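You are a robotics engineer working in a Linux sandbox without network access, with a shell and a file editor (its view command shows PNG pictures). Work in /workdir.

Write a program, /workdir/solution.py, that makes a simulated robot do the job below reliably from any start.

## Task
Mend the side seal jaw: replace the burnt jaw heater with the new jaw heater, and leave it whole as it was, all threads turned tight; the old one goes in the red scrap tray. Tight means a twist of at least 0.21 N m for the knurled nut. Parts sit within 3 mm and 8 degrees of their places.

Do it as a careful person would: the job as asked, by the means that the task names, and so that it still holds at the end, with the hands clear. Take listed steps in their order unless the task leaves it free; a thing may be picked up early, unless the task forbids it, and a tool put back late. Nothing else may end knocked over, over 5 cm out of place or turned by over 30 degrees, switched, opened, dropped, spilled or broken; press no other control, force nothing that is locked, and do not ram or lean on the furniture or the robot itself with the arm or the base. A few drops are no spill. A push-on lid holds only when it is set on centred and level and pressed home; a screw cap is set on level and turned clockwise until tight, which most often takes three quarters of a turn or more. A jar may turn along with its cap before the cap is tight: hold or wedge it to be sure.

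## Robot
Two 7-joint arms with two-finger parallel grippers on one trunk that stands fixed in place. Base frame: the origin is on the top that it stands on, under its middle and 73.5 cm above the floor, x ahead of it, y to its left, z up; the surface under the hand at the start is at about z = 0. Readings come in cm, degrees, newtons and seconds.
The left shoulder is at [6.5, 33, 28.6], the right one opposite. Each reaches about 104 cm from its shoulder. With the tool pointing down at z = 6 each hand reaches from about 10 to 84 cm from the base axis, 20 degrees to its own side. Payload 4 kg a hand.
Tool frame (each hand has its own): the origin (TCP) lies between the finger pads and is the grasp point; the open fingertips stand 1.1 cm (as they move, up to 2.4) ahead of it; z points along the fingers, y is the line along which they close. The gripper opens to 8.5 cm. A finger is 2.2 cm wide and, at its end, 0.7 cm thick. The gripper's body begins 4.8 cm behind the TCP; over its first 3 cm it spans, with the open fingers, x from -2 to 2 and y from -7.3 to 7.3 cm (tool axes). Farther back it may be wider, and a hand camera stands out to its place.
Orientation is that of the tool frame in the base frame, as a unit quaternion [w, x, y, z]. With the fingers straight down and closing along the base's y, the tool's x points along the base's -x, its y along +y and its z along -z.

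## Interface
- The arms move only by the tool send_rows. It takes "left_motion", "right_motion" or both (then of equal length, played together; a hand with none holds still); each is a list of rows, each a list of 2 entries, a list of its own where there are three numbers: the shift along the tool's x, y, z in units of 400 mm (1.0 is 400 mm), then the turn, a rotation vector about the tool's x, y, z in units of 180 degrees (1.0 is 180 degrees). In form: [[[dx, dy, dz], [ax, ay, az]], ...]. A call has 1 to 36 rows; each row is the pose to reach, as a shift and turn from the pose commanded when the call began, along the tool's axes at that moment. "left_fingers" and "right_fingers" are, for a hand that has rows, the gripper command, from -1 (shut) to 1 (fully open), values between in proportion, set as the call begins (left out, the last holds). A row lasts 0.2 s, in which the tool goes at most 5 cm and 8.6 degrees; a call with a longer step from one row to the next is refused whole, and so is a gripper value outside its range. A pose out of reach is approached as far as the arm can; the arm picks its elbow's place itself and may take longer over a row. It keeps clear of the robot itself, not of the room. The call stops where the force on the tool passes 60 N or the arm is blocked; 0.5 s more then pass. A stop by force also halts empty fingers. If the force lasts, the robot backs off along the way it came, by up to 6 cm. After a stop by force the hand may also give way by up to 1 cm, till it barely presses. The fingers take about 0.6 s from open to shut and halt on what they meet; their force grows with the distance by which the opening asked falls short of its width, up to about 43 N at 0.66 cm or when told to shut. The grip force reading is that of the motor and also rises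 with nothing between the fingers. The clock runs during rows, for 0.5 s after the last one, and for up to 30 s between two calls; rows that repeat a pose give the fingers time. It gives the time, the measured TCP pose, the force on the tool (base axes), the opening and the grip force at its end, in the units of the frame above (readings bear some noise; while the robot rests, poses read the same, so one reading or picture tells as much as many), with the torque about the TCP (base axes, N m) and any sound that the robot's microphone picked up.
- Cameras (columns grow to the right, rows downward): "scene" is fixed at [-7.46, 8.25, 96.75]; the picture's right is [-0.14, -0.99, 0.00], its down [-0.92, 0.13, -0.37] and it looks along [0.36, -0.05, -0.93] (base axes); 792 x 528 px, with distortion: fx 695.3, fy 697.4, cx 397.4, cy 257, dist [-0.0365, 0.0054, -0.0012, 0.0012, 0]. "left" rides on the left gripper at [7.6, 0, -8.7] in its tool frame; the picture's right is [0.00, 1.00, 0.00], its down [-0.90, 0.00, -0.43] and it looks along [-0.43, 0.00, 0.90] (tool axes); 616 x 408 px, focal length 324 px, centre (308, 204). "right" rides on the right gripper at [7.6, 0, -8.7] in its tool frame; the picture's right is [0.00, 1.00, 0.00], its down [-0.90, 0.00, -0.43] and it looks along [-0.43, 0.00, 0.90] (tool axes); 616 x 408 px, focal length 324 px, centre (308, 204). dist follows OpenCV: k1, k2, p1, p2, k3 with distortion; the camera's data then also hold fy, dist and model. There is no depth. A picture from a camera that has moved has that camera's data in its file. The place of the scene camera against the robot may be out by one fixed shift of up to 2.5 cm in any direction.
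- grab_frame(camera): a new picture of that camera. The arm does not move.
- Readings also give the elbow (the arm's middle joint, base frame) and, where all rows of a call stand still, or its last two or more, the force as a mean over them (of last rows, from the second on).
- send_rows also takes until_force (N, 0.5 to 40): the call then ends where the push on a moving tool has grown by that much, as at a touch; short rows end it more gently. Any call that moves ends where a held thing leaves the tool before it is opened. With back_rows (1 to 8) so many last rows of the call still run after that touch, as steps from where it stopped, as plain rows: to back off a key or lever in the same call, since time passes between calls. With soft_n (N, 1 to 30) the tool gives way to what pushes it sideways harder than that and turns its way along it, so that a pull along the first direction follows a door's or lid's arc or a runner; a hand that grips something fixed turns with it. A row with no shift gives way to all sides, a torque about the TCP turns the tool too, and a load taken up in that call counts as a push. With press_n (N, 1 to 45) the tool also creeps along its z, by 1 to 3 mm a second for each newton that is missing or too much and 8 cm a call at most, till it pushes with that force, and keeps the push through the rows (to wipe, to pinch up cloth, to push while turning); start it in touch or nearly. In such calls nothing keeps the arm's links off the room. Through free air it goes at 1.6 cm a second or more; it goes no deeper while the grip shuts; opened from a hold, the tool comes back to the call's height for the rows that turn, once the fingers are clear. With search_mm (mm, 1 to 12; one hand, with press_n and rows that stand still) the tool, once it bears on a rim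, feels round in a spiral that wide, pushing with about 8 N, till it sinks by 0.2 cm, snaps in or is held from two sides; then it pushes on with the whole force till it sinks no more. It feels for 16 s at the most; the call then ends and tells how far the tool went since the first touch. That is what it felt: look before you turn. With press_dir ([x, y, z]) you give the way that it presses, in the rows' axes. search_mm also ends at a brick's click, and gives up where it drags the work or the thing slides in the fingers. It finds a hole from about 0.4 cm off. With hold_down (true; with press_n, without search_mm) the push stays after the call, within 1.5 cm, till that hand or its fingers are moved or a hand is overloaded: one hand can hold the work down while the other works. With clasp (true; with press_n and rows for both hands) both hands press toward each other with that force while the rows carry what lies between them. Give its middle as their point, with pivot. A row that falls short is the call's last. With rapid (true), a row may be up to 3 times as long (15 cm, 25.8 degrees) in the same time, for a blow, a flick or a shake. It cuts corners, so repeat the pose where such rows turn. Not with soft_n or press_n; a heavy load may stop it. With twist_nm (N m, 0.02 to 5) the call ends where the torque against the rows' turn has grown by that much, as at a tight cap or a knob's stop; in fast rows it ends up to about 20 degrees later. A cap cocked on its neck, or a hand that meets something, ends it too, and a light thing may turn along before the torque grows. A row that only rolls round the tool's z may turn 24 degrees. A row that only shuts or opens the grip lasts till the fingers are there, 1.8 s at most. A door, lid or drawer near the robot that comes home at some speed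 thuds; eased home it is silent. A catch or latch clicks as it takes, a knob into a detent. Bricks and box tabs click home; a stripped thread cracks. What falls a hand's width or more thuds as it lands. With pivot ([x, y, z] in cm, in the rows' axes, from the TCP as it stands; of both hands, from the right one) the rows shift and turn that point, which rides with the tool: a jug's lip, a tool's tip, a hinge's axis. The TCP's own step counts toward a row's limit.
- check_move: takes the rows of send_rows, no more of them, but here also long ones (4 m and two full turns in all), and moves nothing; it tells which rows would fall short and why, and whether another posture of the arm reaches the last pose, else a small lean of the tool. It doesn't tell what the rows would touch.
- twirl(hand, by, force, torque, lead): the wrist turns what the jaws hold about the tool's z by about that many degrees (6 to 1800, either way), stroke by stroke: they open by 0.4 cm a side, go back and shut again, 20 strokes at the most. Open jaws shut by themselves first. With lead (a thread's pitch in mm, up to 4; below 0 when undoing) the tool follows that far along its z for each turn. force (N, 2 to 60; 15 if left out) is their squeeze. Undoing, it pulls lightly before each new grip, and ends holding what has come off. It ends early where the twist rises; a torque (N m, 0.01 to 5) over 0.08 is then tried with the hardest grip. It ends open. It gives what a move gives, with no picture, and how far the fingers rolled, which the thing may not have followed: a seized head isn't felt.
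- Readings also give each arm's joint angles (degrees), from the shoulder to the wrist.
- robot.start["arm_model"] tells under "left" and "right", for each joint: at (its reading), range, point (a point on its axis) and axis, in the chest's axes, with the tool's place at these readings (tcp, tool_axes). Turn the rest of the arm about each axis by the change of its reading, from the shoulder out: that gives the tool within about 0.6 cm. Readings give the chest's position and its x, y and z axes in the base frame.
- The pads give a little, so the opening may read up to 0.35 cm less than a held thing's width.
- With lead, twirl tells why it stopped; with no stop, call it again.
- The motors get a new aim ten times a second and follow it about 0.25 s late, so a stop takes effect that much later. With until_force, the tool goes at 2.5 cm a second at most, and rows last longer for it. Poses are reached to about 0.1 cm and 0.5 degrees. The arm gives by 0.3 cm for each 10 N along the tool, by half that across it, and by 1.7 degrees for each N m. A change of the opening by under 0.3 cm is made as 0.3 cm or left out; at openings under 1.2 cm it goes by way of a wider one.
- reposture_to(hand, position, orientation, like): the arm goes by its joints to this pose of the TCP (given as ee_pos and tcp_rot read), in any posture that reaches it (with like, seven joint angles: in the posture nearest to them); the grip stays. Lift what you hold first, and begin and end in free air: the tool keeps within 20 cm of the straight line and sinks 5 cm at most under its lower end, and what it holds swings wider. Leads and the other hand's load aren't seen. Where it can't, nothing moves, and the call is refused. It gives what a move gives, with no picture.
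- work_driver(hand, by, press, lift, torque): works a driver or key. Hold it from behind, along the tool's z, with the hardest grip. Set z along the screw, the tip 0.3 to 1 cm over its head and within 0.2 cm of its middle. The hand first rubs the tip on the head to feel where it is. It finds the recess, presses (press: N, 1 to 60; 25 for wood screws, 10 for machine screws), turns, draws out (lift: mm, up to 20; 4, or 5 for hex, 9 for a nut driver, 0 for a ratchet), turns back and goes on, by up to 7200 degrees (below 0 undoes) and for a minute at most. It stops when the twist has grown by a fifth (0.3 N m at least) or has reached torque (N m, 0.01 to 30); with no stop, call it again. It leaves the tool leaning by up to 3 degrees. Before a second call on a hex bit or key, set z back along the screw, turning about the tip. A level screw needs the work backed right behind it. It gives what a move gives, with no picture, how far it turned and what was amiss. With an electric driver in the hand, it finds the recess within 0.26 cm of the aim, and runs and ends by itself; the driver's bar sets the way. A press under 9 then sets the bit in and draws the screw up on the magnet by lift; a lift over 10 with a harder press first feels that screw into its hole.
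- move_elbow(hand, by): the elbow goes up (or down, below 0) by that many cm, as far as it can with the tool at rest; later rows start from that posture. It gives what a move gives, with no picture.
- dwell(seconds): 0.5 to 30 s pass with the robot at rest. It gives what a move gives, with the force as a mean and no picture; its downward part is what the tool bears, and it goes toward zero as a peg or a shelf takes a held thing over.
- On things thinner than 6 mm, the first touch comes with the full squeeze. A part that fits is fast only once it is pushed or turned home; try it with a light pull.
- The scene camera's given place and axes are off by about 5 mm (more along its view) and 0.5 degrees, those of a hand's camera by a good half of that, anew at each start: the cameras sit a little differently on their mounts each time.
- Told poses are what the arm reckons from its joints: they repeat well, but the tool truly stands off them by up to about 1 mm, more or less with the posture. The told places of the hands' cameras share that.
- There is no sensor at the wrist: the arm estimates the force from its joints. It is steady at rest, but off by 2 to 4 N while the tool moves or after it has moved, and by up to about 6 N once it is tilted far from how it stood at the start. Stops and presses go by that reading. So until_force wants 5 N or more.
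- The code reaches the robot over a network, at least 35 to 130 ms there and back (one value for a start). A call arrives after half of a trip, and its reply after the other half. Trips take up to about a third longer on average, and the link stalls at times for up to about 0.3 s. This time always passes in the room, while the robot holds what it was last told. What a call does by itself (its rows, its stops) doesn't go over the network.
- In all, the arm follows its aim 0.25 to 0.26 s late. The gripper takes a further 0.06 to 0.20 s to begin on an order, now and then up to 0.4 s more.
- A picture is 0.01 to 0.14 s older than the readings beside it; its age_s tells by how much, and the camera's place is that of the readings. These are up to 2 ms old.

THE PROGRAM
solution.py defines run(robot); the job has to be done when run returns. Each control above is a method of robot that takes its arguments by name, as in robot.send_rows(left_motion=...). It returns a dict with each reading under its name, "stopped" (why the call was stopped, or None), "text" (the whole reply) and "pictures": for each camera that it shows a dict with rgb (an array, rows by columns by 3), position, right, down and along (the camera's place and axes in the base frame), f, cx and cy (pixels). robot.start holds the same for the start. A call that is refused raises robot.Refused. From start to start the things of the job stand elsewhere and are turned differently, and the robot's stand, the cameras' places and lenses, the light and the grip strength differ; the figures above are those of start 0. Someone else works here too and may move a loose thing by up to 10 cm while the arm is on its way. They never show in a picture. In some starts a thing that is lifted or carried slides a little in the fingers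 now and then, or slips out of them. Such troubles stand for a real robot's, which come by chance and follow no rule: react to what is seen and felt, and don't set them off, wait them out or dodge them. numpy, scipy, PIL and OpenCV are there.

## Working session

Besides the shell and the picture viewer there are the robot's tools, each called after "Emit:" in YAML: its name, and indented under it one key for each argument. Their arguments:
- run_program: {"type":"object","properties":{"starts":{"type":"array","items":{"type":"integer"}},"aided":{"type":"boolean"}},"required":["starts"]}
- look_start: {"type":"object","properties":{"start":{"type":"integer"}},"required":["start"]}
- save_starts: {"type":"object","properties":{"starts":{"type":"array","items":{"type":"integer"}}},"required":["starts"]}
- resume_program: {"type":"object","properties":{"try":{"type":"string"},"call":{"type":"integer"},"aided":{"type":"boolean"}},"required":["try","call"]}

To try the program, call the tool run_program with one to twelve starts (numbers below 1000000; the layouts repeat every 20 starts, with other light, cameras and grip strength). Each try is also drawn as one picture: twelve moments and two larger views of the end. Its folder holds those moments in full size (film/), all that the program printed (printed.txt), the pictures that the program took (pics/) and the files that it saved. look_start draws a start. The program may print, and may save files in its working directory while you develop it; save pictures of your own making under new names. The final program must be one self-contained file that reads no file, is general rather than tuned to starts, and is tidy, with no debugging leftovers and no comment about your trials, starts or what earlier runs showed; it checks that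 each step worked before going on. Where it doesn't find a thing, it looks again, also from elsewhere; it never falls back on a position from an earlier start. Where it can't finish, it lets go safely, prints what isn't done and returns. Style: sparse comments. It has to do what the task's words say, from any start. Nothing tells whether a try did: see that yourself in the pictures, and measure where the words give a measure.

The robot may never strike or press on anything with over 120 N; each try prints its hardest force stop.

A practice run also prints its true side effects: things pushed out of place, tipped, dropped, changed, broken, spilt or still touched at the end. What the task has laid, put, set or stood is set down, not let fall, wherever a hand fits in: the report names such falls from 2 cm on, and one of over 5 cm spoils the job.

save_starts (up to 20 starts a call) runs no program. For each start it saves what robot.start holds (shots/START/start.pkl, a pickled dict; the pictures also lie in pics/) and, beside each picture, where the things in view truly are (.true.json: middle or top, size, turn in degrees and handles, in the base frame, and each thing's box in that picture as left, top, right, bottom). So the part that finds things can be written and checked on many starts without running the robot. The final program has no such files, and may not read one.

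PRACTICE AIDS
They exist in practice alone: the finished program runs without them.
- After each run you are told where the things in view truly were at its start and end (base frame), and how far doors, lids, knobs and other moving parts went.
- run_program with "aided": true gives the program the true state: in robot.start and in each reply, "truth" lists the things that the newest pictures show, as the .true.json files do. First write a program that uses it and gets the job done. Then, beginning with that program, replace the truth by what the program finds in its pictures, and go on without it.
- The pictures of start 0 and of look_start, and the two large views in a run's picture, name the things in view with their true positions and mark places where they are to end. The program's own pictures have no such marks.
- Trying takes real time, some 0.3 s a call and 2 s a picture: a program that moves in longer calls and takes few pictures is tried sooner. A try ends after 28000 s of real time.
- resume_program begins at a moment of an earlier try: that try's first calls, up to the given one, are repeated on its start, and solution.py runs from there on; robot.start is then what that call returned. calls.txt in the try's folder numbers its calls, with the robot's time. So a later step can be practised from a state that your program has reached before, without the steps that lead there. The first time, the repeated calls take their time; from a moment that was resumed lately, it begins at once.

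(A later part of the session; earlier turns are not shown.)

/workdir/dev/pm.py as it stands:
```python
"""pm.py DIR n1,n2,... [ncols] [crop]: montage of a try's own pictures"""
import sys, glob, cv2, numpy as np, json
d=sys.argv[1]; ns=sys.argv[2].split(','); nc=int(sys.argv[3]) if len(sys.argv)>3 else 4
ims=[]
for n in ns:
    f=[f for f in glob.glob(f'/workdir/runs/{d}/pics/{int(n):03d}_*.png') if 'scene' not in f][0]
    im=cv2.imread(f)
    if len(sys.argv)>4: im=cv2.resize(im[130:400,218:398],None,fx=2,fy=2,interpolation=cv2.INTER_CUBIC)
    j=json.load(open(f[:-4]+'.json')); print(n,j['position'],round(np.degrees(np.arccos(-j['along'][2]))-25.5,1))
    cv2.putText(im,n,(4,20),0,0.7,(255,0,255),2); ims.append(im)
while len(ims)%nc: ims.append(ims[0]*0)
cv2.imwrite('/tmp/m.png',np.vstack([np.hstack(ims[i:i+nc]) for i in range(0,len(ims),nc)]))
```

View /tmp/m1.png

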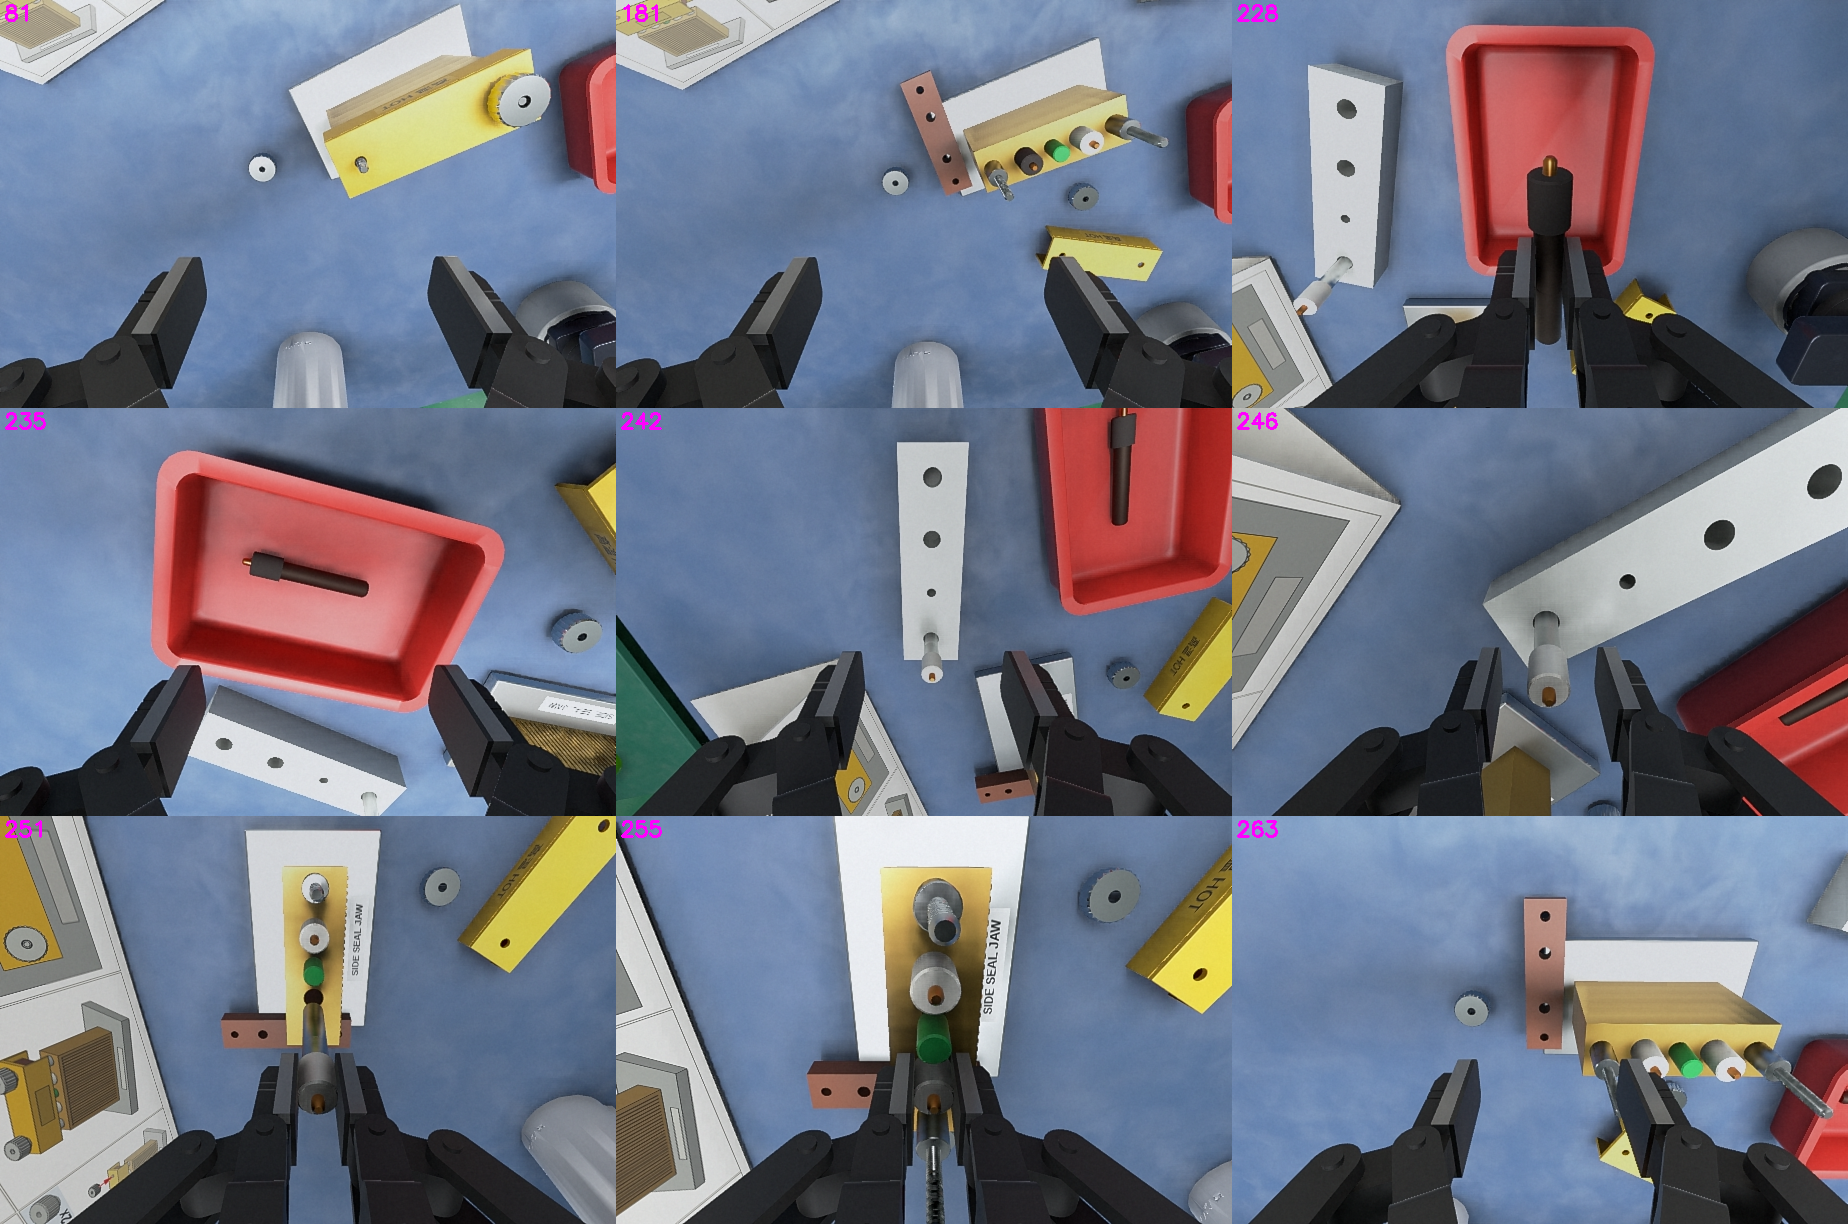

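View /tmp/m.png

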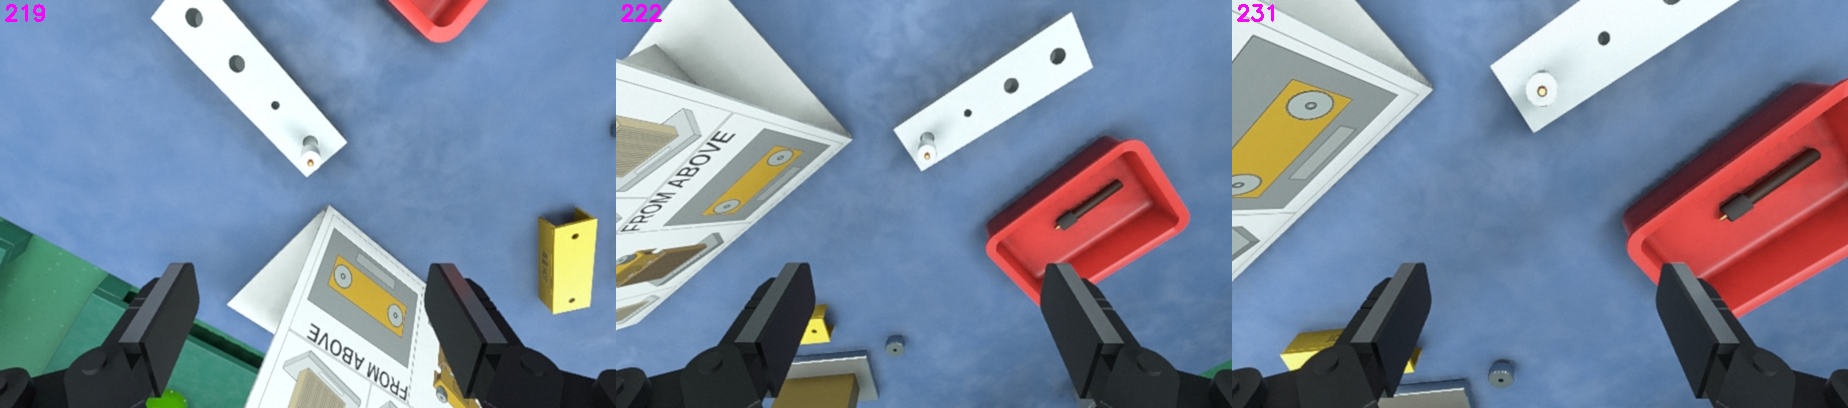

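```bash
cd /workdir && python3 dev/pm.py 040_start428 205,211,223 3; cat runs/0*/log.txt | grep " twirl " | sed 's/.*\] *//' | sort | uniq -c | sort -rn | head; grep -l "too hard" runs/*/log.txt runs/*/printed.txt | head; grep -h "too hard" runs/*/printed.txt runs/*/log.txt | cut -c1-400 | head -5; cmp solution.py runs/040_start428/solution.py && cmp solution.py runs/039_start410/solution.py && echo same; grep -n "#" solution.py | cut -c1-150
```

```text
205 [21.03, -7.74, 32.71] 0.1
211 [32.79, 6.97, 21.54] -0.2
223 [25.21, -5.58, 11.28] -0.2
    141 the twist at the wrist rose to the torque asked for  
      8 
      1 ## twirl 1.0 clock: 381.0
      1 ## twirl 1.0 clock: 369.9
      1 ## twirl 1.0 clock: 366.3
      1 ## twirl 1.0 clock: 363.6
      1 ## twirl 1.0 clock: 360.0
      1 ## twirl 1.0 clock: 350.7
      1 ## twirl 1.0 clock: 347.1
      1 ## twirl 1.0 clock: 340.1
runs/010_start1/log.txt
stopped: it turns too hard, or the strokes slip, at about 0.59 N m
twirl t 343.9 [38.8, 5.33, 15.36] F [1.4, 0.0, -2.2] Tz -0.13 g 4.28 J [2, 42, -62, 101, 41, 64, 159] it turns too hard, or the strokes slip, at about 0.59 N m 
same
17:PINCH = 1.75  # how far ahead of the TCP the fingertips take a part
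28:# ---------------------------------------------------------------- geometry
107:# ---------------------------------------------------------------- shapes: lists of upright convex prisms (outline, bottom, top, tint)
241:# ---------------------------------------------------------------- vision
470:# ---------------------------------------------------------------- the robot
615:# ---------------------------------------------------------------- what is known about the bench
761:# ---------------------------------------------------------------- moving and looking
897:            # the hub's rim is faint, so the pose that has it on top gets a head start
1057:# ---------------------------------------------------------------- handling
1269:# ---------------------------------------------------------------- the job
```

View /tmp/m.png

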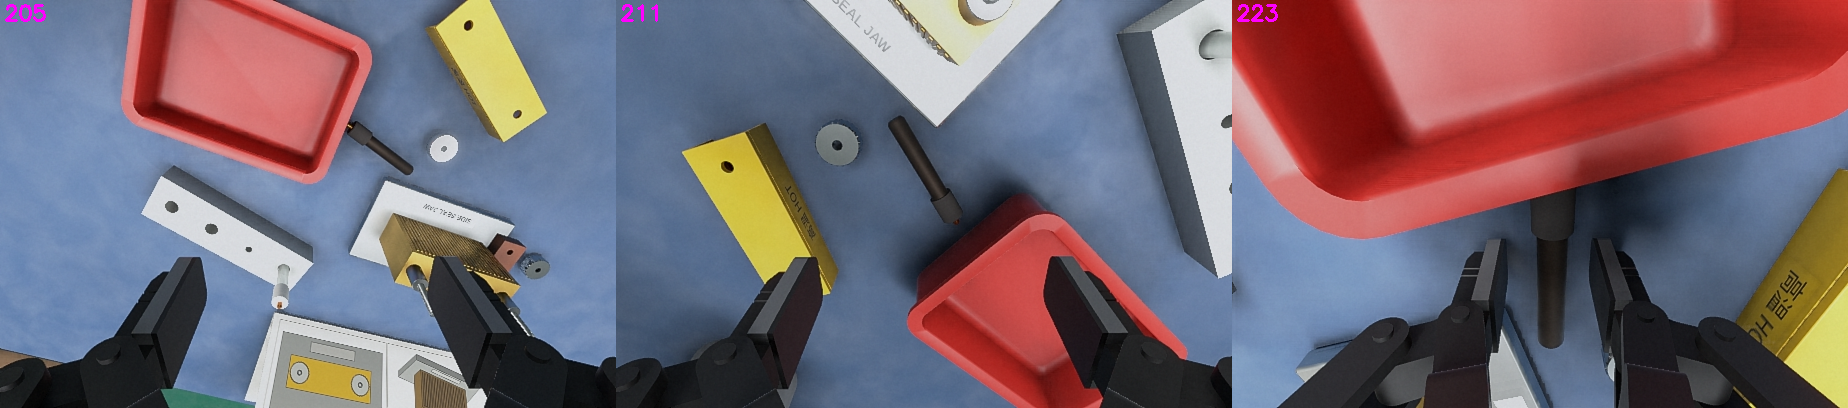

